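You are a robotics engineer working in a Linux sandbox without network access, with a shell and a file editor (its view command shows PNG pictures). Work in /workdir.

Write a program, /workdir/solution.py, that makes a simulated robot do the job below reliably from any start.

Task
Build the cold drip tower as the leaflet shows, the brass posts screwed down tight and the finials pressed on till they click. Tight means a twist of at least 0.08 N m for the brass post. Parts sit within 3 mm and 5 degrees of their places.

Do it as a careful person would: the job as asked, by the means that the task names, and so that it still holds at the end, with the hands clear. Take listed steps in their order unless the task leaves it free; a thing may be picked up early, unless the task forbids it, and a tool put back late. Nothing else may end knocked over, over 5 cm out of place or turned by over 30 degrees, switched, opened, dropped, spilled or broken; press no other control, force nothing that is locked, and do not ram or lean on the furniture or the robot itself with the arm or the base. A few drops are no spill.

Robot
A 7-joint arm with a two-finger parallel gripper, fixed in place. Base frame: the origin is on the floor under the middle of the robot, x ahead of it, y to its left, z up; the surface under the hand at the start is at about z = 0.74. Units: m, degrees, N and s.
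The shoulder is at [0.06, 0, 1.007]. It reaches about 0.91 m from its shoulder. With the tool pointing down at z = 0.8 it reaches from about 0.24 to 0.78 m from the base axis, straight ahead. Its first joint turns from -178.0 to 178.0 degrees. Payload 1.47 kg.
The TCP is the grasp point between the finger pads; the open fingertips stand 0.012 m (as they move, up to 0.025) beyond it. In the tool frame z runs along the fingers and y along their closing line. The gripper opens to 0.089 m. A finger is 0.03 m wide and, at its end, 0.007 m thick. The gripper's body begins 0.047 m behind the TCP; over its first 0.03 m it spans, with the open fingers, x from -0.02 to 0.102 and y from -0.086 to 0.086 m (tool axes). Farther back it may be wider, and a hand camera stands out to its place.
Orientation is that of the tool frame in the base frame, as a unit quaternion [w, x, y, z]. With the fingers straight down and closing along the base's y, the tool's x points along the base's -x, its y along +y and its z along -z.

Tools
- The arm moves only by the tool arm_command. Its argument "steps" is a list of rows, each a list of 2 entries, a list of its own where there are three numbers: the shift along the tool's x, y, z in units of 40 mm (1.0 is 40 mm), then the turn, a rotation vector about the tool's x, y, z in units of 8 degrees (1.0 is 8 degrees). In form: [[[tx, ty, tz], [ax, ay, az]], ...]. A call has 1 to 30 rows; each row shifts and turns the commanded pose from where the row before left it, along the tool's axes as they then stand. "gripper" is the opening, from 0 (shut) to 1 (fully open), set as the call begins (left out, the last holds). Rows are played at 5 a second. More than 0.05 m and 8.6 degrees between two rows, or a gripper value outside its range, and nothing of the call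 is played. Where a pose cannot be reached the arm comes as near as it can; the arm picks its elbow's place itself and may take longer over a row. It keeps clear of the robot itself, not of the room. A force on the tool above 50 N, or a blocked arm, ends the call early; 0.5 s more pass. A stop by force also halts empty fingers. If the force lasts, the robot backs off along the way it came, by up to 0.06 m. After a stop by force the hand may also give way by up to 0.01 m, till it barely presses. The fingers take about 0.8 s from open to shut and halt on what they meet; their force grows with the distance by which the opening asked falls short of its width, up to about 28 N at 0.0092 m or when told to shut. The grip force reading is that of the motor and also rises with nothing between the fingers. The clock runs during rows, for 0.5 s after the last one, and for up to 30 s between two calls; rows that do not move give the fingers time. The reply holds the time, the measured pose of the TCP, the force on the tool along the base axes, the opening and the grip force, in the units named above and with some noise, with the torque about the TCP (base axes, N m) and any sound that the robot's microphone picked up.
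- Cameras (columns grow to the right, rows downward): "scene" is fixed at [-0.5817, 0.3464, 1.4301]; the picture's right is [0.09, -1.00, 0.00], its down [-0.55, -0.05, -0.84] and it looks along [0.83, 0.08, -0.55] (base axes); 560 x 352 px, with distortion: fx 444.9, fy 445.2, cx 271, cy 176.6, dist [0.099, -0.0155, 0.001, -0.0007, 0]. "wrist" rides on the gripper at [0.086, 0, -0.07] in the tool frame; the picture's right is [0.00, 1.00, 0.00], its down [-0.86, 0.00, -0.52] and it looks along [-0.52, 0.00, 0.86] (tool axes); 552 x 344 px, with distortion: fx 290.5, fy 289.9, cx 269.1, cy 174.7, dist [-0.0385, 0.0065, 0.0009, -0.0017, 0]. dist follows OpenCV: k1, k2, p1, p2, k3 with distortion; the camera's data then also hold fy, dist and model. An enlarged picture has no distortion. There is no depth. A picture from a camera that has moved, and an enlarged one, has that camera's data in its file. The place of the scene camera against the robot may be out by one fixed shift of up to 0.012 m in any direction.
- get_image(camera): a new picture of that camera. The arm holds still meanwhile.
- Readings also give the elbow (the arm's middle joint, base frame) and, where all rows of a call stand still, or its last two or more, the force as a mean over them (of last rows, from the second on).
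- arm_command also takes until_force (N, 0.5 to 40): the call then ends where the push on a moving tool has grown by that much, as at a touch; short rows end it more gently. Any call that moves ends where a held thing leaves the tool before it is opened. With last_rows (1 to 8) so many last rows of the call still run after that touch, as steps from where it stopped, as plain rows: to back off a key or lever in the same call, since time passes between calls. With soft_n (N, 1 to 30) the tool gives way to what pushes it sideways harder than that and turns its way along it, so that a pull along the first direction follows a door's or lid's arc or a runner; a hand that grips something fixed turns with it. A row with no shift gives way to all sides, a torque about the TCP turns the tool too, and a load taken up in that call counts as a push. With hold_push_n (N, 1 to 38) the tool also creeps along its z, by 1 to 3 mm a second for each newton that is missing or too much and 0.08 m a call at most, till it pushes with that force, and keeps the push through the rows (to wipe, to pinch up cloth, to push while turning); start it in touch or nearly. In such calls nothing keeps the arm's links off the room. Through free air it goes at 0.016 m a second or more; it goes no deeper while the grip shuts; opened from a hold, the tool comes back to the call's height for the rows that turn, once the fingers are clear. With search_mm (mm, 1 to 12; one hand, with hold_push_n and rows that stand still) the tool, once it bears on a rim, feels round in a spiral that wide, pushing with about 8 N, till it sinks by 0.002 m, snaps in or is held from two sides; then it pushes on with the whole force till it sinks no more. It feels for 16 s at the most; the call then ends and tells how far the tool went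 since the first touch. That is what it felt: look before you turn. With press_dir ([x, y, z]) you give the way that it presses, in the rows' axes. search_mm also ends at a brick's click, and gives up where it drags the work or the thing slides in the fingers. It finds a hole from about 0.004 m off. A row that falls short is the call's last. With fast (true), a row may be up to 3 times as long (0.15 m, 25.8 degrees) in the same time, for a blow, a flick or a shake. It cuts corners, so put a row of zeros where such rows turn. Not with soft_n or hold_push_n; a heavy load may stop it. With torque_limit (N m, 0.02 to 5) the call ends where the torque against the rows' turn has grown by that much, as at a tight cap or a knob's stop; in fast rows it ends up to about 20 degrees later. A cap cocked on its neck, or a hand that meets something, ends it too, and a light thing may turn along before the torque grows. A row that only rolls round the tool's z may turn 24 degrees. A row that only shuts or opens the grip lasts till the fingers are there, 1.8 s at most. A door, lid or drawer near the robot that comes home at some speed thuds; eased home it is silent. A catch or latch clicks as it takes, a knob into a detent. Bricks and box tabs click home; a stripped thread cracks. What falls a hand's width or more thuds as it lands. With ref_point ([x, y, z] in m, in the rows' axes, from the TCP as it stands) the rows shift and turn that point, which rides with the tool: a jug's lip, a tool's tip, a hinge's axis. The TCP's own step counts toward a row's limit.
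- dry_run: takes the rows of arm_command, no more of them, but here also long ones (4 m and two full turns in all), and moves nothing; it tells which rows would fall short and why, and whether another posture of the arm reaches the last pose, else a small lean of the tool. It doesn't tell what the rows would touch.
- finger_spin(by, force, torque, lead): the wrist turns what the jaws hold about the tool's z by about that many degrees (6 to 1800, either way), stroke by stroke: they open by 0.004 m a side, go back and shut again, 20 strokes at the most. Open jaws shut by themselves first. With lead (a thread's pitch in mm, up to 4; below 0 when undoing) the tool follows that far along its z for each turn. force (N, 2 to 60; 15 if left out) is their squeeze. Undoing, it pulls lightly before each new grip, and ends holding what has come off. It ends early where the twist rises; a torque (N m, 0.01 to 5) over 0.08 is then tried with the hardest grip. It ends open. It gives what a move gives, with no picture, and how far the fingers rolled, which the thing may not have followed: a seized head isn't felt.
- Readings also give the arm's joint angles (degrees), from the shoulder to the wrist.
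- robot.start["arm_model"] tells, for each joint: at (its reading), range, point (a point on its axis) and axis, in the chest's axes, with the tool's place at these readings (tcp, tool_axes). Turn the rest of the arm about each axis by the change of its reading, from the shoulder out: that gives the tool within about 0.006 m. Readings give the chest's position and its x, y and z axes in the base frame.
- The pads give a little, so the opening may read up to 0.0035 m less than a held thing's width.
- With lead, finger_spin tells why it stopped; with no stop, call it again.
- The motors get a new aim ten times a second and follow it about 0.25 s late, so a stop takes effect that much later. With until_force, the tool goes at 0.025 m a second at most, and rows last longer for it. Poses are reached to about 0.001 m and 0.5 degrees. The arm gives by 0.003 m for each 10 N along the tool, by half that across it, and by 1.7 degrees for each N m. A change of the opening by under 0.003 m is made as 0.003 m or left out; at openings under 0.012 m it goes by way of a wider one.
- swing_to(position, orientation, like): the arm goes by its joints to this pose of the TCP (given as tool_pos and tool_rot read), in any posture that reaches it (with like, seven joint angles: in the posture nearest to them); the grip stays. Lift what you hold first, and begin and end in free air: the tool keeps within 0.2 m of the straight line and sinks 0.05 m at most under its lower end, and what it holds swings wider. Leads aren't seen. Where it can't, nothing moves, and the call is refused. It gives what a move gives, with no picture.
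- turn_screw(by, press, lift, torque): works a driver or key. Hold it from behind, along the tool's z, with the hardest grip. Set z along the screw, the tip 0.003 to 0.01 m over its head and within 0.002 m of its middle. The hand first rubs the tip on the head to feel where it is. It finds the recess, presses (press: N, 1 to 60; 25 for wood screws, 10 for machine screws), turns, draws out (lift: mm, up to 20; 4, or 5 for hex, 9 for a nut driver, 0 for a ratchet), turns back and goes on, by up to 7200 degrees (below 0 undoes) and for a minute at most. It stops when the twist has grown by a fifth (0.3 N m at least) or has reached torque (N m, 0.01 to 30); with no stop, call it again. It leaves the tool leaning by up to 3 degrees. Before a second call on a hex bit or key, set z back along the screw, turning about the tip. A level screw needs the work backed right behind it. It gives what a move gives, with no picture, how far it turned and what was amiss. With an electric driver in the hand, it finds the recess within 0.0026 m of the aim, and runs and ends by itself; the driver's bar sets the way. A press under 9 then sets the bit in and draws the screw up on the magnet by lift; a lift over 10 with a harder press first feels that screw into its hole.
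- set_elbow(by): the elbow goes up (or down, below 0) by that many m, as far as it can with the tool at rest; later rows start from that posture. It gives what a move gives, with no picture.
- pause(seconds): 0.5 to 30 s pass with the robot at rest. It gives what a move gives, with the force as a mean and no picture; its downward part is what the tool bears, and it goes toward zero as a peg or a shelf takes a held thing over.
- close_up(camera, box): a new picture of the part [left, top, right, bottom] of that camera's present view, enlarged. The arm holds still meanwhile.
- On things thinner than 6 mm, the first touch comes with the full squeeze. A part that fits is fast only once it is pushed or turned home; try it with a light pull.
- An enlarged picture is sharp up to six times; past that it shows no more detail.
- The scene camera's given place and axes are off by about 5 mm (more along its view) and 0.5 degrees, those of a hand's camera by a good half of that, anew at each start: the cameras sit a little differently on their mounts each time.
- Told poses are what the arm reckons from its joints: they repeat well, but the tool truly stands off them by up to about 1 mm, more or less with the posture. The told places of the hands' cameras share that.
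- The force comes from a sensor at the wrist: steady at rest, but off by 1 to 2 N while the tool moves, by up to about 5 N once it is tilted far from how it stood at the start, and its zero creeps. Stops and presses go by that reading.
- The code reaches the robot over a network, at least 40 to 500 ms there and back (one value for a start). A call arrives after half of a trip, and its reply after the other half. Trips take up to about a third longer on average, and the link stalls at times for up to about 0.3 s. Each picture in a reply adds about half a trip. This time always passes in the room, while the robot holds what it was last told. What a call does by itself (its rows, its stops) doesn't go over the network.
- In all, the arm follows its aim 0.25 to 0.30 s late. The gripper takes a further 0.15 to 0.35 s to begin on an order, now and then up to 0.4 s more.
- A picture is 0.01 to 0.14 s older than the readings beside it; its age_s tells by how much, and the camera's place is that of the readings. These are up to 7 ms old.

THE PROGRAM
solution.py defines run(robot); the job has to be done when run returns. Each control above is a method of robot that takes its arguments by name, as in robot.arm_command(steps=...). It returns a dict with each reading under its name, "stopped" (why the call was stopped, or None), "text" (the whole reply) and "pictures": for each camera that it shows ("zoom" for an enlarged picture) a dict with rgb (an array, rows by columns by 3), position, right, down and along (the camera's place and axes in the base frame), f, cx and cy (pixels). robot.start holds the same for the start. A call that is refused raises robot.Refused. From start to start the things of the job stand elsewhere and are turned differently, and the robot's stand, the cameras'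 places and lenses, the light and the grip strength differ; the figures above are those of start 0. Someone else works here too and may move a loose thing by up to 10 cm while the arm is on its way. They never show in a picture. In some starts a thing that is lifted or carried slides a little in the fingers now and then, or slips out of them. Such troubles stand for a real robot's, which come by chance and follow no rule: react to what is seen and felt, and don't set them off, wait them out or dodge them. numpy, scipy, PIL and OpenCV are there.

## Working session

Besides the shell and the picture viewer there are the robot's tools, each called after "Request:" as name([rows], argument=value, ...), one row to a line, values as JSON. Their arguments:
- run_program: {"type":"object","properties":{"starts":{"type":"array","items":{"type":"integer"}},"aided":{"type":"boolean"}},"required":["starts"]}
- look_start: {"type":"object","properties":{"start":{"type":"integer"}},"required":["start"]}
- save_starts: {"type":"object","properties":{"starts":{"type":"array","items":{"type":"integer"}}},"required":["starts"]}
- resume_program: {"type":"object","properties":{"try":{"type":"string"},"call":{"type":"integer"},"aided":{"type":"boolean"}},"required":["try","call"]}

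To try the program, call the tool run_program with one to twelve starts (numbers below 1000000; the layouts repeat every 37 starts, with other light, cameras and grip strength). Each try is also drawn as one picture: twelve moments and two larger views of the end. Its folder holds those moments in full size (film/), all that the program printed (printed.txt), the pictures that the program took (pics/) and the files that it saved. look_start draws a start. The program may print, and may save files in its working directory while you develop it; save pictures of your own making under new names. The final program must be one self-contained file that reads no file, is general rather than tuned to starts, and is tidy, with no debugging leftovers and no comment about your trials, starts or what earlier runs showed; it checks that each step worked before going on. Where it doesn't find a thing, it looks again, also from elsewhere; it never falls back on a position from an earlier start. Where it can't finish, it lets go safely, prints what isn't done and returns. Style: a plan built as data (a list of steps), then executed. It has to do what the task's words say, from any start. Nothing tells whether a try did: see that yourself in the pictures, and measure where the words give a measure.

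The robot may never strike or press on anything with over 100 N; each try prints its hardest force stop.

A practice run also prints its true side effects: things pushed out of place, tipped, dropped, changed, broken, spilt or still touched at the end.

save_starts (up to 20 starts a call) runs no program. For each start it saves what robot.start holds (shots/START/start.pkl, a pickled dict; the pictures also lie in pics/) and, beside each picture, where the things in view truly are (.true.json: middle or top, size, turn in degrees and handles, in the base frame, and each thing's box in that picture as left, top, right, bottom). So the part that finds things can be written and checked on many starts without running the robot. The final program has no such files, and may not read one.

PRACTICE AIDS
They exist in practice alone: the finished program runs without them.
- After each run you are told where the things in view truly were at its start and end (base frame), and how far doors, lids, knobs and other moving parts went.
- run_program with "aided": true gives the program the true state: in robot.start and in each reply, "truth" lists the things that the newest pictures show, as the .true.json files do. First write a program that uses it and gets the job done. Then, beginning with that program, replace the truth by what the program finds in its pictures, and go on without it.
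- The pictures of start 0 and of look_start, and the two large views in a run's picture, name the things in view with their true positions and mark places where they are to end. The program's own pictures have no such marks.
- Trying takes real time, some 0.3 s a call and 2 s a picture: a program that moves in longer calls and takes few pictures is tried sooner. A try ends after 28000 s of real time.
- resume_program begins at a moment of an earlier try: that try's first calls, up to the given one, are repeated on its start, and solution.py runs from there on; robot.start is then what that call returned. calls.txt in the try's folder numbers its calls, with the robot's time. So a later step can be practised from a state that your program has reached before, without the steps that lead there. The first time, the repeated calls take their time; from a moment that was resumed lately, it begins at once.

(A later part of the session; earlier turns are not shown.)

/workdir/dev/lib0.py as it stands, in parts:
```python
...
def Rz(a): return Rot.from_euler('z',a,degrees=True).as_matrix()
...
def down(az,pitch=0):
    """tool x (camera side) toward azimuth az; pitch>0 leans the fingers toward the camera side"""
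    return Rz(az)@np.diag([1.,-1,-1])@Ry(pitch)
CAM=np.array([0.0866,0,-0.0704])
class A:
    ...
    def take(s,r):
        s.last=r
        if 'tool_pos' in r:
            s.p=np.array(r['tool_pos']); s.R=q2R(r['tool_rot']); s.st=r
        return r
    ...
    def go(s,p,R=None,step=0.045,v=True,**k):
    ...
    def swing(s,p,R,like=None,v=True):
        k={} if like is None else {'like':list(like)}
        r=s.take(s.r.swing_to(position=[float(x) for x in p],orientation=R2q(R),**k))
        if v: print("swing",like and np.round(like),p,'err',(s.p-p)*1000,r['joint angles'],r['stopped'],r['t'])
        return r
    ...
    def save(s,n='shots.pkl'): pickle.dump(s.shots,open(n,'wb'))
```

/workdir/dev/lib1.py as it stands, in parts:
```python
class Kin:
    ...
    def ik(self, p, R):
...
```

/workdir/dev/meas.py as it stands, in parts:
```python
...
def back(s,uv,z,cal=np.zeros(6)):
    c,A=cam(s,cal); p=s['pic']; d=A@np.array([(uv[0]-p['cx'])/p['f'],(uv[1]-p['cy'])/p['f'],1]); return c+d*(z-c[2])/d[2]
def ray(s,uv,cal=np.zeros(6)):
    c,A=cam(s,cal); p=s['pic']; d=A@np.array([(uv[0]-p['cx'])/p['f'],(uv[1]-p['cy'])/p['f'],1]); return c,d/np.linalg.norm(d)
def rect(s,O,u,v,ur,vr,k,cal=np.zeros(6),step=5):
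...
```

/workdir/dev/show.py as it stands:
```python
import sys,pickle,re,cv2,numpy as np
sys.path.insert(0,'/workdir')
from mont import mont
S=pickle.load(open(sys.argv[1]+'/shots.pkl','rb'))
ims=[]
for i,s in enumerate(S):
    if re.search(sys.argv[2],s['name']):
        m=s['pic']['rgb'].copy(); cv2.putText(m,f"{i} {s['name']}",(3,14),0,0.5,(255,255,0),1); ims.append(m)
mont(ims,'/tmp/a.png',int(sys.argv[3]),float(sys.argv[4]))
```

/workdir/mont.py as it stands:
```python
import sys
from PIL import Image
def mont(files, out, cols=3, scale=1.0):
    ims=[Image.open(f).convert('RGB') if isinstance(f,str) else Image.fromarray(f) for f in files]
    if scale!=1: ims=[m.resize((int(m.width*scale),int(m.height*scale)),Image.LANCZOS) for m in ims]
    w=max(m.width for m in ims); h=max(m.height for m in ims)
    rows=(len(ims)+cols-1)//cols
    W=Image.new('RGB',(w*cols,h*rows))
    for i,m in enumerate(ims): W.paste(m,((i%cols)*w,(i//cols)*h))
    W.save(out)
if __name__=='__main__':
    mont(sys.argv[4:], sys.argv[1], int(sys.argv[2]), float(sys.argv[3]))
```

```bash
cd /workdir && python3 - <<'E'
import json,glob,pickle,numpy as np
for n in range(20):
    s=pickle.load(open(f'shots/{n}/start.pkl','rb'))
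    T={}
    for f in glob.glob(f'shots/{n}/pics/*.true.json'):
        j=json.load(open(f)); j=j if isinstance(j,list) else j.get('things',j)
        for t in j: T[(t['name'],tuple(t['centre']))]=t
    az=[np.degrees(np.arctan2(k[1][1],k[1][0]-0.06)) for k in T]
    p=s['tool_pos']
    print(n,len(T),'az',round(min(az)),round(max(az)),'start',p,round(np.degrees(np.arctan2(p[1],p[0]-0.06))),'z',[k[1][2] for k in T if 'yoke' in k[0]],s['chest position'],s['joint angles'][2])
E
cat > dev/e6.py <<'E'
def run(robot):
    a=A(robot); a.kin=k=Kin(robot.start)
    try:
        a.go([a.p[0],a.p[1],max(a.p[2],1.1)],v=False)
        print(a.st['joint angles']); r=a.take(robot.set_elbow(by=0.3)); print(r['stopped'],r['joint angles'],r['t'],r['tool_pos'])
        poses=[(az,0.56,0.42,12) for az in np.linspace(-55,95,7)]+[(az,0.34,0.42,3) for az in np.linspace(90,-50,5)]
        for i,(az,rad,h,sl) in enumerate(poses):
            R=down(az,31.1+sl); C=np.array([0.06,0,0.74+h])+Rz(az)@[rad,0,0]; p=C-R@CAM
            q,ok=k.ik([p],[R])
            try: a.swing(p,R,np.degrees(q[0]).tolist(),False)
            except robot.Refused as e: print('refused',az,e); continue
            if not ok[0] or np.linalg.norm(a.p-p)>0.003: print('short',az,ok,a.p-p)
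            a.take(robot.pause(seconds=0.5))
            for box in ([0,0,551,343],[0,0,290,181],[261,0,551,181],[0,162,290,343],[261,162,551,343]):
                r=robot.close_up(camera='wrist',box=box)
                a.shots.append(dict(name=f's{i}',pic=r['pictures']['zoom'],p=a.p,R=a.R,truth=r.get('truth'),box=box,op=a.st['opening']))
        print(a.st['t'],a.st['joint angles'])
    finally:
        a.save()
E
cat dev/lib0.py dev/lib1.py dev/e6.py > solution.py
```

```text
0 16 az 7 98 start [0.4806, 0.2332, 0.9867] 29 z [0.746, 0.746] [-0.0, -0.0001, 1.0069] 7.2
1 16 az -58 68 start [0.3747, 0.3472, 1.079] 48 z [0.746, 0.746] [-0.0, 0.0, 1.0068] 1.0
2 16 az -57 45 start [0.4604, -0.0508, 1.0496] -7 z [0.746, 0.746] [0.0001, -0.0001, 1.0068] 60.4
3 16 az -7 86 start [0.3991, 0.355, 1.035] 46 z [0.746, 0.746] [0.0, -0.0002, 1.0071] 0.6
4 16 az -64 49 start [0.4688, 0.1412, 1.0117] 19 z [0.746, 0.746] [-0.0002, 0.0002, 1.0069] -67.2
5 16 az -54 60 start [0.4599, 0.0504, 0.9944] 7 z [0.746] [-0.0, -0.0, 1.0071] -64.3
6 16 az -51 47 start [0.4082, -0.2566, 1.0773] -36 z [0.746, 0.746] [-0.0, 0.0001, 1.0069] 2.3
7 16 az -69 52 start [0.3512, -0.3589, 1.0771] -51 z [0.746, 0.746] [0.0002, -0.0001, 1.007] -0.8
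8 16 az -59 52 start [0.3296, 0.397, 1.0244] 56 z [0.746, 0.746] [0.0001, 0.0002, 1.0069] 0.7
9 16 az -2 103 start [0.2834, 0.3589, 1.067] 58 z [0.746, 0.746] [-0.0001, 0.0002, 1.007] 0.4
10 16 az -13 88 start [0.4367, 0.3071, 1.0082] 39 z [0.746, 0.746] [0.0, -0.0, 1.007] 4.4
11 16 az -60 68 start [0.4092, -0.2164, 1.0706] -32 z [0.746, 0.746] [-0.0, 0.0002, 1.007] 7.9
12 16 az -8 91 start [0.4118, 0.2113, 1.0646] 31 z [0.746, 0.746] [-0.0, 0.0, 1.007] -24.6
13 16 az -11 98 start [0.049, 0.365, 1.0613] 92 z [0.746, 0.746] [-0.0001, -0.0001, 1.0069] 1.0
14 16 az -50 57 start [0.3798, 0.0971, 1.0641] 17 z [0.746, 0.746] [-0.0, 0.0001, 1.0069] -35.4
15 16 az -11 85 start [0.5261, -0.013, 1.0073] -2 z [0.746, 0.746] [0.0, 0.0001, 1.0071] -73.7
16 16 az -58 53 start [0.4297, -0.2395, 1.0558] -33 z [0.746, 0.746] [0.0001, 0.0001, 1.0069] 2.2
17 16 az -12 86 start [0.397, 0.0226, 1.0706] 4 z [0.746, 0.746] [-0.0001, 0.0, 1.0069] -46.8
18 16 az -59 49 start [0.3707, -0.3065, 1.0266] -45 z [0.746, 0.746] [0.0, -0.0, 1.0071] 0.4
19 16 az -58 66 start [0.4512, -0.1865, 1.0417] -25 z [0.746, 0.746] [0.0001, 0.0, 1.0071] 21.8
```

Request:
run_program(starts=[1,5,8], aided=true)

```text
start 1: the program ran to its end; ended at 42 s after 80 calls; force stops 0; side effects: none; picture: runs/011_start1/film.png
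truly, at the start (base frame, m): black post middle [0.459, 0.404, 0.816], turned -90.0 degrees; black post middle [0.459, 0.334, 0.816], turned -90.0 degrees; black post middle [0.459, 0.264, 0.816], turned -90.0 degrees; walnut yoke middle [0.463, -0.207, 0.746], turned -78.0 degrees; maple yoke middle [0.464, -0.453, 0.746], turned 20.0 degrees; amber flask middle [0.322, -0.129, 0.776], turned -154.0 degrees; brew cylinder middle [0.247, -0.033, 0.774], turned 126.0 degrees; steel sieve middle [0.29, -0.291, 0.761], turned 99.0 degrees; china spreader middle [0.311, -0.394, 0.748], turned 160.0 degrees; drip valve middle [0.222, 0.084, 0.756], turned -62.0 degrees; water cylinder middle [0.24, 0.268, 0.774], turned -173.0 degrees; walnut lid middle [0.249, 0.459, 0.754], turned 175.0 degrees; brass post middle [0.394, 0.404, 0.807], turned -90.0 degrees; brass finial middle [0.582, 0.341, 0.75], turned -174.0 degrees; brass post middle [0.394, 0.334, 0.807], turned -90.0 degrees; brass finial middle [0.24, 0.359, 0.75], turned 126.0 degrees
truly, at the end (base frame, m): black post middle [0.459, 0.404, 0.816], turned -90.0 degrees; black post middle [0.459, 0.334, 0.816], turned -90.0 degrees; black post middle [0.459, 0.264, 0.816], turned -90.0 degrees; walnut yoke middle [0.463, -0.207, 0.746], turned -78.0 degrees; maple yoke middle [0.464, -0.453, 0.746], turned 20.0 degrees; amber flask middle [0.322, -0.129, 0.776], turned -154.0 degrees; brew cylinder middle [0.247, -0.033, 0.774], turned 126.0 degrees; steel sieve middle [0.29, -0.291, 0.761], turned 99.0 degrees; china spreader middle [0.311, -0.394, 0.748], turned 160.0 degrees; drip valve middle [0.222, 0.084, 0.756], turned -62.0 degrees; water cylinder middle [0.24, 0.268, 0.774], turned -173.0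 degrees; walnut lid middle [0.249, 0.459, 0.754], turned 175.0 degrees; brass post middle [0.394, 0.404, 0.807], turned -90.0 degrees; brass finial middle [0.582, 0.341, 0.75], turned -174.0 degrees; brass post middle [0.394, 0.334, 0.807], turned -90.0 degrees; brass finial middle [0.24, 0.359, 0.75], turned 126.0 degrees
[46.7, -1.6, 1.1, 96.9, 0.1, 84.8, -132.2]
None [46.7, -1.5, 1.1, 96.8, 0.1, 84.8, -132.2] 1.7 [0.3745, 0.3471, 1.0999]
refused -50.0 it found no way there; nothing moved
41.3 [-14.7, -65.0, -0.2, 161.8, -0.4, 49.1, 0.3]

start 5: the program ran to its end; ended at 62 s after 80 calls; force stops 0; side effects: none; picture: runs/011_start5/film.png
truly, at the start (base frame, m): black post middle [0.547, 0.342, 0.816], turned -95.0 degrees; black post middle [0.541, 0.273, 0.816], turned -95.0 degrees; black post middle [0.534, 0.203, 0.816], turned -95.0 degrees; walnut yoke middle [0.509, -0.249, 0.746], turned -60.0 degrees; amber flask middle [0.611, -0.007, 0.776], turned -160.0 degrees; brew cylinder middle [0.297, -0.322, 0.774], turned -99.0 degrees; steel sieve middle [0.408, -0.485, 0.761], turned 98.0 degrees; china spreader middle [0.298, -0.232, 0.748], turned 59.0 degrees; drip valve middle [0.262, -0.069, 0.764], turned 114.0 degrees; water cylinder middle [0.3, 0.317, 0.774], turned -32.0 degrees; walnut lid middle [0.334, 0.477, 0.754], turned -160.0 degrees; brass post middle [0.483, 0.348, 0.807], turned -95.0 degrees; brass finial middle [0.575, 0.126, 0.75], turned 114.0 degrees; brass post middle [0.476, 0.279, 0.807], turned -95.0 degrees; brass finial middle [0.513, 0.089, 0.75], turned 108.0 degrees; brass post middle [0.469, 0.209, 0.807], turned -95.0 degrees
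truly, at the end (base frame, m): black post middle [0.547, 0.342, 0.816], turned -95.0 degrees; black post middle [0.541, 0.273, 0.816], turned -95.0 degrees; black post middle [0.534, 0.203, 0.816], turned -95.0 degrees; walnut yoke middle [0.509, -0.249, 0.746], turned -60.0 degrees; maple yoke middle [0.623, -0.507, 0.746], turned -129.0 degrees; amber flask middle [0.611, -0.007, 0.776], turned -160.0 degrees; brew cylinder middle [0.297, -0.322, 0.774], turned -99.0 degrees; steel sieve middle [0.408, -0.485, 0.761], turned 98.0 degrees; china spreader middle [0.298, -0.232, 0.748], turned 59.0 degrees; drip valve middle [0.262, -0.069, 0.764], turned 114.0 degrees; water cylinder middle [0.3, 0.317, 0.774], turned -32.0 degrees; walnut lid middle [0.334, 0.477, 0.754], turned -160.0 degrees; brass post middle [0.483, 0.348, 0.807], turned -95.0 degrees; brass finial middle [0.575, 0.126, 0.75], turned 114.0 degrees; brass post middle [0.476, 0.279, 0.807], turned -95.0 degrees; brass finial middle [0.513, 0.089, 0.75], turned 108.0 degrees
[91.6, -40.3, -57.6, 107.7, -33.3, 95.6, -142.3]
None [21.4, -14.6, -12.1, 109.9, -3.0, 84.4, -170.1] 3.5 [0.4602, 0.0502, 1.1001]
refused -50.0 it found no way there; nothing moved
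59.6 [-14.6, -65.0, -0.3, 161.8, -0.3, 48.9, 0.1]

start 8: the program ran to its end; ended at 63 s after 80 calls; force stops 0; side effects: none; picture: runs/011_start8/film.png
truly, at the start (base frame, m): black post middle [0.477, 0.457, 0.816], turned -89.0 degrees; black post middle [0.478, 0.387, 0.816], turned -89.0 degrees; black post middle [0.48, 0.317, 0.816], turned -89.0 degrees; walnut yoke middle [0.486, -0.182, 0.746], turned -79.0 degrees; maple yoke middle [0.614, -0.4, 0.746], turned -117.0 degrees; amber flask middle [0.261, -0.079, 0.776], turned -105.0 degrees; brew cylinder middle [0.435, -0.317, 0.774], turned -8.0 degrees; steel sieve middle [0.259, -0.33, 0.761], turned 63.0 degrees; china spreader middle [0.306, -0.175, 0.748], turned 113.0 degrees; drip valve middle [0.454, 0.206, 0.764], turned -171.0 degrees; water cylinder middle [0.254, 0.019, 0.774], turned -164.0 degrees; walnut lid middle [0.37, 0.211, 0.754], turned 130.0 degrees; brass post middle [0.412, 0.456, 0.807], turned -89.0 degrees; brass finial middle [0.508, 0.241, 0.75], turned 112.0 degrees; brass post middle [0.413, 0.386, 0.807], turned -89.0 degrees; brass finial middle [0.591, 0.452, 0.75], turned 59.0 degrees
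truly, at the end (base frame, m): black post middle [0.477, 0.457, 0.816], turned -89.0 degrees; black post middle [0.478, 0.387, 0.816], turned -89.0 degrees; black post middle [0.48, 0.317, 0.816], turned -89.0 degrees; walnut yoke middle [0.486, -0.182, 0.746], turned -79.0 degrees; maple yoke middle [0.614, -0.4, 0.746], turned -117.0 degrees; amber flask middle [0.261, -0.079, 0.776], turned -105.0 degrees; brew cylinder middle [0.435, -0.317, 0.774], turned -8.0 degrees; steel sieve middle [0.259, -0.33, 0.761], turned 63.0 degrees; china spreader middle [0.306, -0.175, 0.748], turned 113.0 degrees; drip valve middle [0.454, 0.206, 0.764], turned -171.0 degrees; water cylinder middle [0.254, 0.019, 0.774], turned -164.0 degrees; walnut lid middle [0.37, 0.211, 0.754], turned 130.0 degrees; brass post middle [0.412, 0.456, 0.807], turned -89.0 degrees; brass finial middle [0.508, 0.241, 0.75], turned 112.0 degrees; brass post middle [0.413, 0.386, 0.807], turned -89.0 degrees; brass post middle [0.415, 0.316, 0.807], turned -89.0 degrees
[54.5, 0.6, 1.3, 94.4, 0.0, 85.0, -124.2]
None [54.5, 0.7, 1.3, 94.3, 0.0, 85.0, -124.2] 2.2 [0.3298, 0.3969, 1.0997]
refused -50.0 it found no way there; nothing moved
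60.7 [-14.8, -65.0, -0.2, 161.9, -0.3, 48.8, 0.0]
```

```bash
cd /workdir; ls runs
```

```text
002_start0
003_start0
004_start0
005_start0
006_start0
007_start0
008_start0
009_start0
010_start0
011_start1
011_start5
011_start8
```

```bash
cd /workdir && python3 - <<'E'
import pickle,sys
from mont import mont
S=pickle.load(open('runs/011_start8/shots.pkl','rb'))
mont([s['pic']['rgb'] for s in S[::5]],'/tmp/a.png',3,0.8)
print([(s['pic']['rgb'].shape,s['pic']['f'],s['pic']['cx'],s['pic']['cy']) for s in S[:5]])
E
```

```text
[((347, 552, 3), 278.8, 267.5, 177.1), ((347, 552, 3), 534.1, 512.5, 334.8), ((347, 552, 3), 526.6, 14.6, 334.2), ((347, 552, 3), 535.9, 512.6, 24.7), ((347, 552, 3), 528.3, 14.6, 25.5)]
```

View /tmp/a.png

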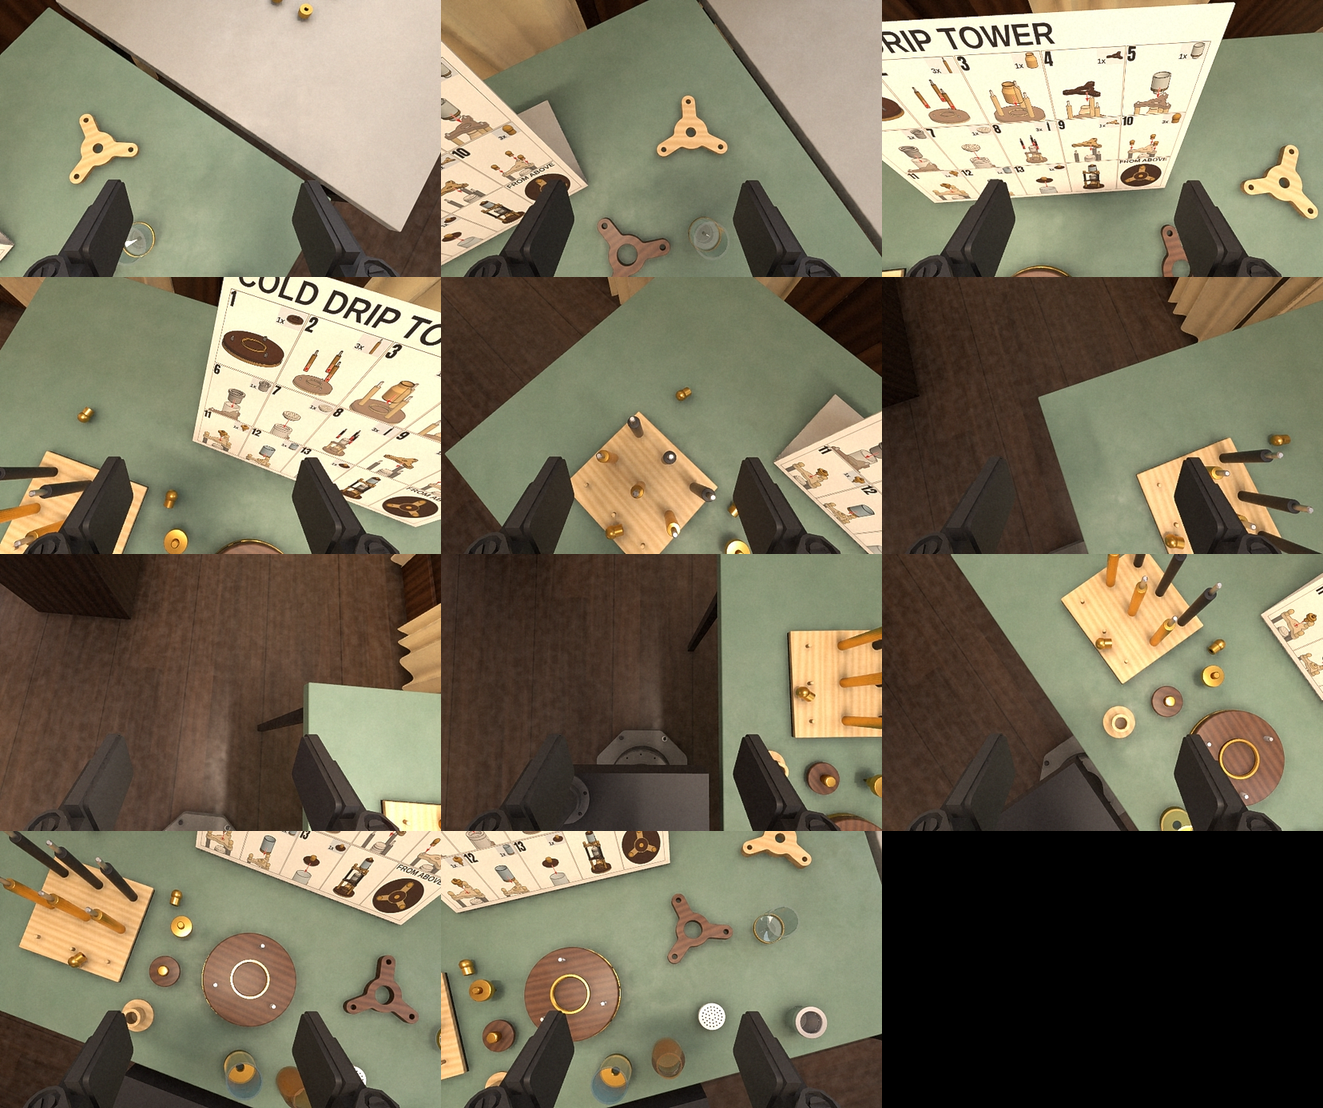

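```bash
cd /workdir && python3 - <<'E'
import pickle,glob
for f in sorted(glob.glob('runs/00*/shots.pkl')):
    S=pickle.load(open(f,'rb')); print(f,[s['name'] for s in S])
E
cat dev/meas.py | head -60
```

```text
runs/003_start0/shots.pkl ['base_120_0', 'basez_120_0', 'base_120_40', 'basez_120_40', 'base_60_40', 'basez_60_40', 'base_0_40', 'basez_0_40', 'base_-60_40', 'basez_-60_40', 'base_-110_40', 'basez_-110_40', 'base_-110_0', 'basez_-110_0']
runs/004_start0/shots.pkl ['sieve_100_55', 'sieve_0_10', 'sieve_-100_55', 'walnut_-100_50', 'walnut_-130_5', 'walnut_130_5', 'maple_130_40', 'maple_100_45', 'maple_160_35']
runs/005_start0/shots.pkl ['flask_100_55', 'flask_0_10', 'flask_-100_55', 'brew_-100_55', 'brew_0_10', 'brew_100_55', 'spreader_100_65', 'spreader_0_10', 'spreader_-100_65', 'valve_-100_65', 'valve_0_10', 'valve_-40_65', 'finial_-100_60', 'finial_0_10', 'finial_-40_45', 'cup_-100_55', 'cup_0_10', 'cup_100_55', 'lid_0_10', 'lid_-100_65', 'water_-150_55', 'water_130_55', 'rack_150_55', 'rack_100_40', 'rack_-150_55', 'rack_-100_40', 'pin_-150_60', 'pin_150_60', 'bpin_150_60', 'bpin_-150_60', 'peg_-150_55', 'peg_150_55', 'stud_100_65', 'stud_-100_65', 'hand_185_0.089', 'hand_w0.089', 'hand_185_0.02', 'hand_w0.02', 'hand_95_0.089', 'hand_w0.089', 'hand_95_0.02', 'hand_w0.02']
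runs/006_start0/shots.pkl ['cal0', 'cal1', 'cal2', 'cal3', 'cal4', 'cal5', 'cal6', 'pre', 'grip', 'held', 'heldz', 'over', 'on', 'on2', 'spin0', 'spin1', 'spin2']
runs/007_start0/shots.pkl []
runs/008_start0/shots.pkl ['brass post_2_held']
runs/009_start0/shots.pkl ['brass post_2_held', 'brass post_2_over', 'brass post_2_done', 'brass post_3_held', 'brass post_3_over', 'brass post_3_done', 'flask_held', 'flask_over', 'flask_done', 'walnut yoke_held', 'walnut yoke_over', 'walnut yoke_done', 'brew_held', 'brew_over', 'brew_done', 'sieve_held', 'sieve_over', 'sieve_done', 'spreader_held', 'spreader_over', 'spreader_done', 'black post_0_held', 'black post_0_over', 'black post_0_done', 'black post_1_held', 'black post_1_over', 'black post_1_done', 'black post_2_held', 'black post_2_over', 'black post_2_done', 'maple yoke_held', 'maple yoke_over', 'maple yoke_done']
import sys,pickle,re,cv2,numpy as np
sys.path.insert(0,'/workdir')
from mont import mont
from scipy.spatial.transform import Rotation as Rot
from scipy.optimize import least_squares
np.set_printoptions(precision=4, suppress=True, linewidth=200)
S=[]
for r in ['003','004','005','006']: S+=pickle.load(open(f'/workdir/runs/{r}_start0/shots.pkl','rb'))
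S={s['name']:s for s in S}
def cam(s,cal=np.zeros(6)):
    p=s['pic']; A=np.array([p['right'],p['down'],p['along']]).T
    u,_,vt=np.linalg.svd(A); A=u@vt
    return p['position']+A@cal[:3], A@Rot.from_rotvec(cal[3:6]).as_matrix()
def proj(s,P,cal=np.zeros(6)):
    c,A=cam(s,cal); p=s['pic']; d=(P-c)@A
    return d[...,:2]/d[...,2:]*p['f']+[p['cx'],p['cy']]
def back(s,uv,z,cal=np.zeros(6)):
    c,A=cam(s,cal); p=s['pic']; d=A@np.array([(uv[0]-p['cx'])/p['f'],(uv[1]-p['cy'])/p['f'],1]); return c+d*(z-c[2])/d[2]
def ray(s,uv,cal=np.zeros(6)):
    c,A=cam(s,cal); p=s['pic']; d=A@np.array([(uv[0]-p['cx'])/p['f'],(uv[1]-p['cy'])/p['f'],1]); return c,d/np.linalg.norm(d)
def rect(s,O,u,v,ur,vr,k,cal=np.zeros(6),step=5):
    U,V=np.meshgrid(np.arange(ur[0],ur[1],1/k),np.arange(vr[1],vr[0],-1/k))
    uv=proj(s,O+U[...,None]*u*1e-3+V[...,None]*v*1e-3,cal).astype(np.float32)
    m=cv2.remap(s['pic']['rgb'],uv[...,0],uv[...,1],cv2.INTER_CUBIC); o=m.copy()
    for x in range(int(np.ceil(ur[0]/step))*step,int(ur[1]),step):
        X=int((x-ur[0])*k); cv2.line(o,(X,0),(X,9999),(255,255,255),1)
    for y in range(int(np.ceil(vr[0]/step))*step,int(vr[1]),step):
        Y=int((vr[1]-y)*k); cv2.line(o,(0,Y),(9999,Y),(255,255,255),1)
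    m=cv2.addWeighted(m,0.8,o,0.2,0)
    for x in range(int(np.ceil(ur[0]/10))*10,int(ur[1]),10): cv2.putText(m,str(x),(int((x-ur[0])*k)-6,m.shape[0]-3),0,0.35,(255,255,0),1)
    for y in range(int(np.ceil(vr[0]/10))*10,int(vr[1]),10): cv2.putText(m,str(y),(1,int((vr[1]-y)*k)+4),0,0.35,(255,255,0),1)
    return m
def side(s,xy,ur,vr,k,cal=np.zeros(6)):
    O=np.array([xy[0],xy[1],0.74]); c,_=cam(s,cal); d=O-c; u=np.array([d[1],-d[0],0]); u/=np.linalg.norm(u)
    return rect(s,O,u,np.array([0,0,1.]),ur,vr,k,cal)
def circ(c,r,n=60,a0=0,a1=360):
    a=np.radians(np.linspace(a0,a1,n,endpoint=False)); return np.array(c)+r*np.c_[np.cos(a),np.sin(a),0*a], np.c_[-np.sin(a),np.cos(a),0*a]
def find(s,P,T,cal,rng):
    if 'f' not in s: s['f']=cv2.GaussianBlur(s['pic']['rgb'].astype(np.float32),(0,0),0.7)
    uv=proj(s,P,cal); t=proj(s,P+T*1e-4,cal)-uv; t/=np.linalg.norm(t,axis=1,keepdims=True); n=np.c_[t[:,1],-t[:,0]]
    k=np.arange(-rng-1,rng+1.01,0.25); q=(uv[:,None]+k[None,:,None]*n[:,None]).astype(np.float32)
    I=cv2.remap(s['f'],q[...,0],q[...,1],cv2.INTER_CUBIC,borderMode=cv2.BORDER_REPLICATE)
    g=np.linalg.norm(I[:,4:]-I[:,:-4],axis=2); k=k[2:-2]
    pk=np.zeros_like(g); pk[:,1:-1]=g[:,1:-1]*(g[:,1:-1]>=g[:,2:])*(g[:,1:-1]>=g[:,:-2])
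    j=np.argmax(pk*np.exp(-0.5*(k/rng)**2),1).clip(1,len(k)-2); i=np.arange(len(j))
    a,b,c=g[i,j-1],g[i,j],g[i,j+1]; off=k[j]+0.125*(a-c)/np.minimum(a-2*b+c,-1e-6)
    return uv+n*off[:,None],n,pk[i,j]>5
def solve(items,x0,rngs=(5,3,2,1.5,1.5)):
    """items: list of (shot, fn(x)->(P,T,cal))"""
    x=np.array(x0,float)
    for rng in rngs:
        M=[find(s,*fn(x),rng) for s,fn in items]
        def res(x):
            o=[]
            for (s,fn),(q,n,ok) in zip(items,M):
                P,T,cal=fn(x); o.append(((proj(s,P,cal)-q)*n).sum(1)[ok])
            return np.concatenate(o)
        r=least_squares(res,x,loss='cauchy',f_scale=rng/4,x_scale=1e-3); x=r.x
    return x,res(x),M
```

```bash
cd /workdir && python3 - <<'E'
import sys; sys.path.insert(0,'dev')
from meas import *
import pickle
L=pickle.load(open('runs/005_start0/shots.pkl','rb'))
ims=[]
for s in L:
    if re.match(r'hand_\d',s['name']):
        R=s['R']; c=s['pic']['position']; d=R.T@(s['p']-c); print(s['name'],d,s['op'])
        u=R[:,1] if abs(d[0])>abs(d[1]) else R[:,0]
        ims.append(rect(s,s['p'],u,-R[:,2],(-120,120),(-40,260),1.6,step=10))
cv2.imwrite('/tmp/a.png',np.hstack(ims)[...,::-1])
E
python3 dev/show.py runs/009_start0 '_over' 4 0.7; cp /tmp/a.png /tmp/b.png; python3 - <<'E'
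import sys; sys.path.insert(0,'/workdir/dev')
from meas import *
import pickle
L=pickle.load(open('/workdir/runs/005_start0/shots.pkl','rb'))
ims=[]
for s in L:
    if re.match(r'hand_\d',s['name']):
        R=s['R']; c=s['pic']['position']; d=R.T@(s['p']-c)
        u=R[:,1] if abs(d[0])>abs(d[1]) else R[:,0]
        ims.append(rect(s,s['p'],u,-R[:,2],(-120,120),(-40,260),1.6,step=10))
cv2.imwrite('/tmp/a.png',np.hstack(ims)[...,::-1])
E
```

```text
hand_185_0.089 [-0.4267  0.0935  0.7447] 0.0887
hand_185_0.02 [-0.4267  0.0935  0.7449] 0.0196
hand_95_0.089 [0.0812 0.7413 0.4326] 0.0887
hand_95_0.02 [0.0812 0.7413 0.4326] 0.0201
```

View /tmp/a.png

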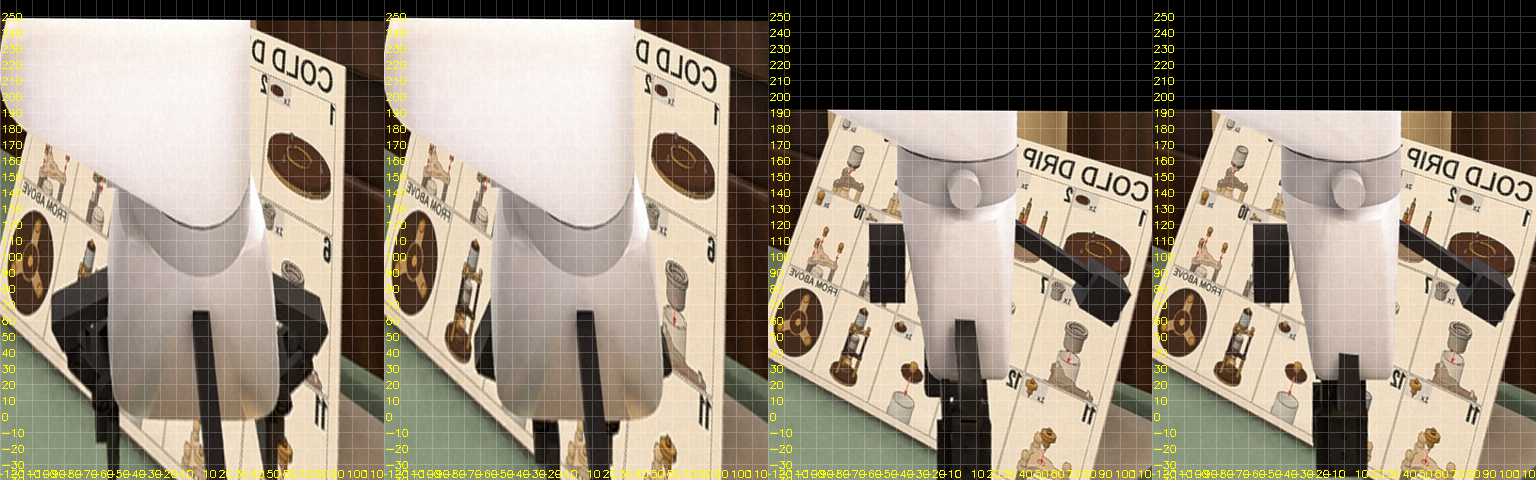

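View /tmp/b.png

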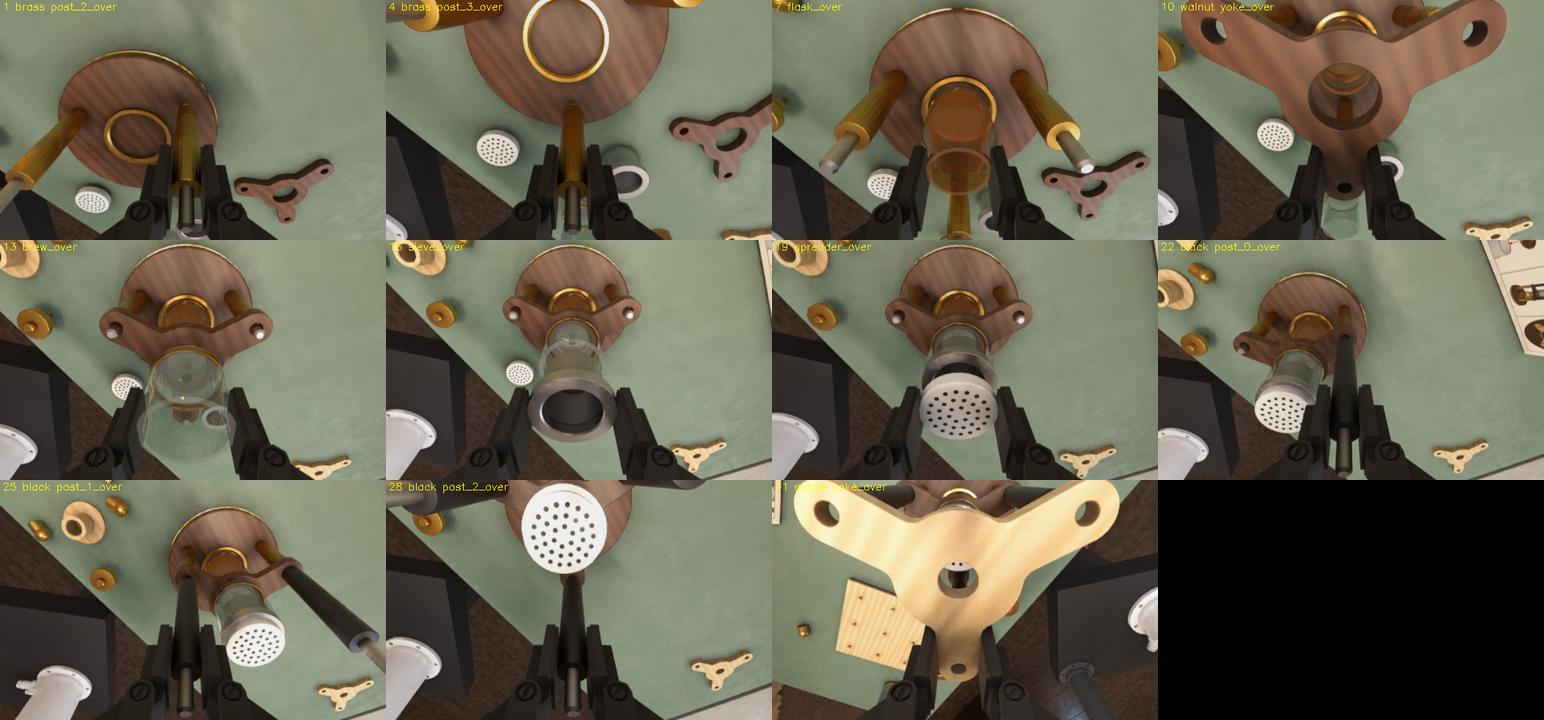

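```bash
cd /workdir && cat > /tmp/lf.py <<'E'
import sys; sys.path.insert(0,'/workdir/dev')
from meas import *
ims=[]
for n in (1,5,8):
    L=pickle.load(open(f'/workdir/runs/011_start{n}/shots.pkl','rb'))[::5]
    for i in (1,2,3,4):
        m=L[i]['pic']['rgb'].copy()
        for x in range(0,552,50): cv2.line(m,(x,0),(x,6),(255,0,0),1); cv2.putText(m,str(x),(x,16),0,0.35,(255,0,255),1)
        for y in range(0,347,50): cv2.line(m,(0,y),(6,y),(255,0,0),1); cv2.putText(m,str(y),(6,y+4),0,0.35,(255,0,255),1)
        if n!=1: ims.append(m)
mont(ims,'/tmp/a.png',4,0.9)
E
python3 /tmp/lf.py
```

```text
(no output)
```

View /tmp/a.png

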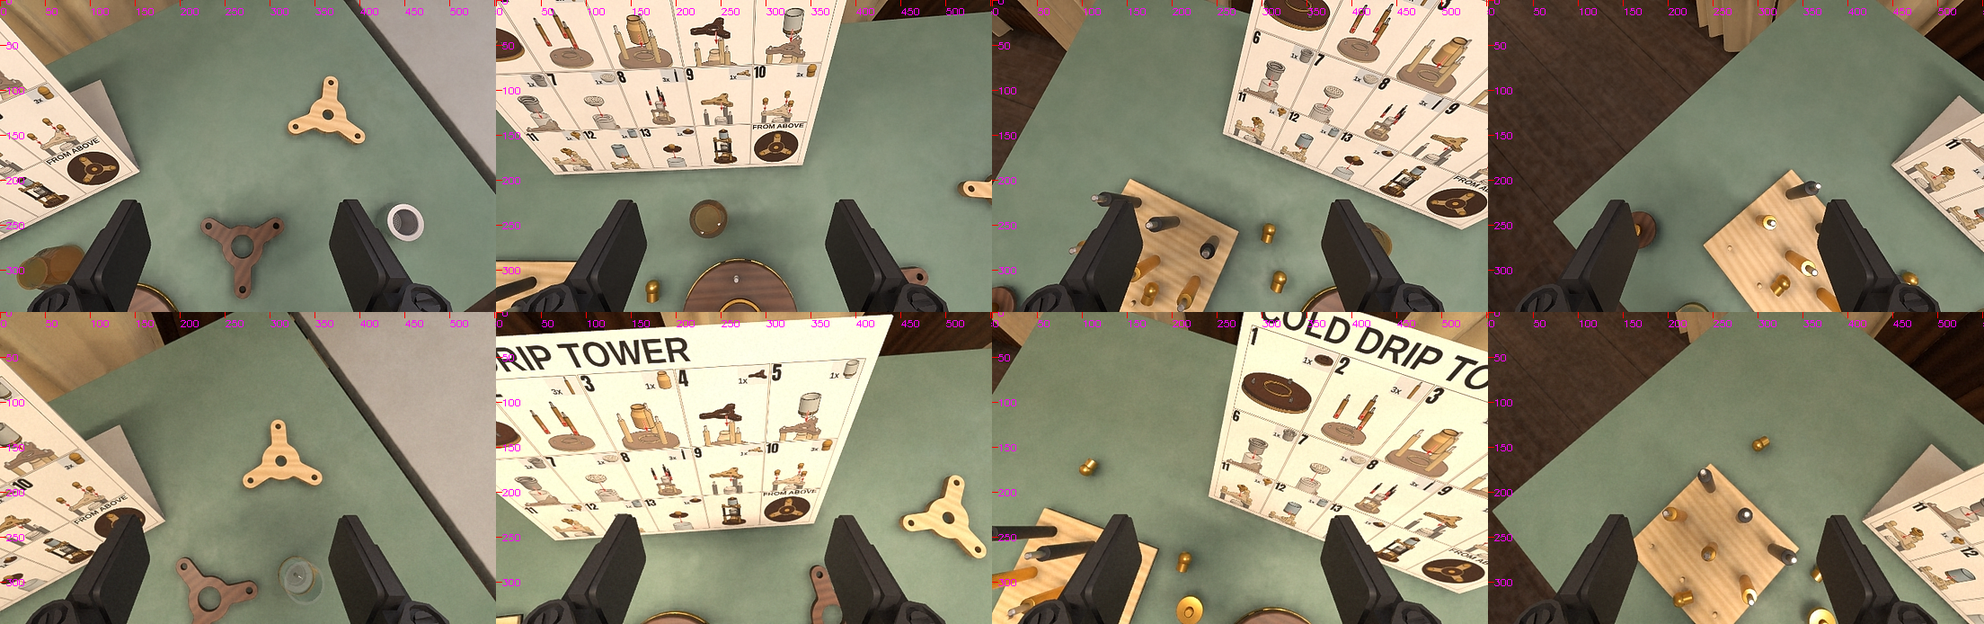

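```bash
cd /workdir && cat > /tmp/lf.py <<'E'
import sys; sys.path.insert(0,'/workdir/dev')
from meas import *
L=pickle.load(open(f'/workdir/runs/011_start8/shots.pkl','rb'))[::5]
br=back(L[2],(353,234),0.742); bl=back(L[2],(61,254),0.742); bl2=back(L[3],((1209-994)/.9,(497-312)/.9),0.742); br2=back(L[1],(183,232),0.742); fb=back(L[1],(133,127),0.742)
print(br,br2,bl,bl2,fb,np.linalg.norm(br-bl),np.linalg.norm(fb-br2))
u=(bl-br)/np.linalg.norm(bl-br)
c,d=ray(L[2],(440,3.5)); t=((br-c)@u)/(d@u); print('top',c+t*d, c+t*d-br)
L=pickle.load(open(f'/workdir/runs/011_start5/shots.pkl','rb'))[::5]
br=back(L[2],((804-497)/.9,165/.9),0.742); bl=back(L[2],((554-497)/.9,173/.9),0.742); print(br,bl,np.linalg.norm(br-bl), back(L[1],(101/.9,80/.9),0.742))
s=pickle.load(open('shots/0/start.pkl','rb')); sc=dict(pic=s['pictures']['scene'])
def und(p,uv):
    K=np.array([[p['f'],0,p['cx']],[0,p['f'],p['cy']],[0,0,1]]); return cv2.undistortPoints(np.array([[uv]],float),K,np.array([0.099,-0.0155,0.001,-0.0007,0]),P=K)[0,0]
br=back(sc,und(sc['pic'],(296,142)),0.742); bl=back(sc,und(sc['pic'],(188,187)),0.742); print(br,bl)
u=(bl-br)/np.linalg.norm(bl-br)
c,d=ray(sc,und(sc['pic'],(149,76))); t=((bl-c)@u)/(d@u); print('top',c+t*d-bl)
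E
python3 /tmp/lf.py; python3 - <<'E'
import sys; sys.path.insert(0,'/workdir/dev')
from meas import *
mont([S[k]['pic']['rgb'] for k in ['basez_120_40','stud_100_65','flask_100_55','brew_100_55','sieve_100_55','spreader_100_65','valve_-100_65','lid_-100_65','water_130_55','cup_100_55','finial_-100_60','pin_150_60']],'/tmp/a.png',4,0.85)
E
```

```text
[ 0.6092 -0.1747  0.742 ] [ 0.6107 -0.1754  0.742 ] [0.6178 0.2508 0.742 ] [0.6136 0.2463 0.742 ] [ 0.797  -0.1805  0.742 ] 0.4255915988749374 0.1863321091794865
top [ 0.7587 -0.1777  1.0012] [ 0.1496 -0.003   0.2592]
[ 0.687  -0.1665  0.742 ] [0.7107 0.2559 0.742 ] 0.4230102510945579 [ 0.8755 -0.1783  0.742 ]
[0.666 0.385 0.742] [0.3866 0.6641 0.742 ]
top [0.0951 0.0952 0.2721]
```

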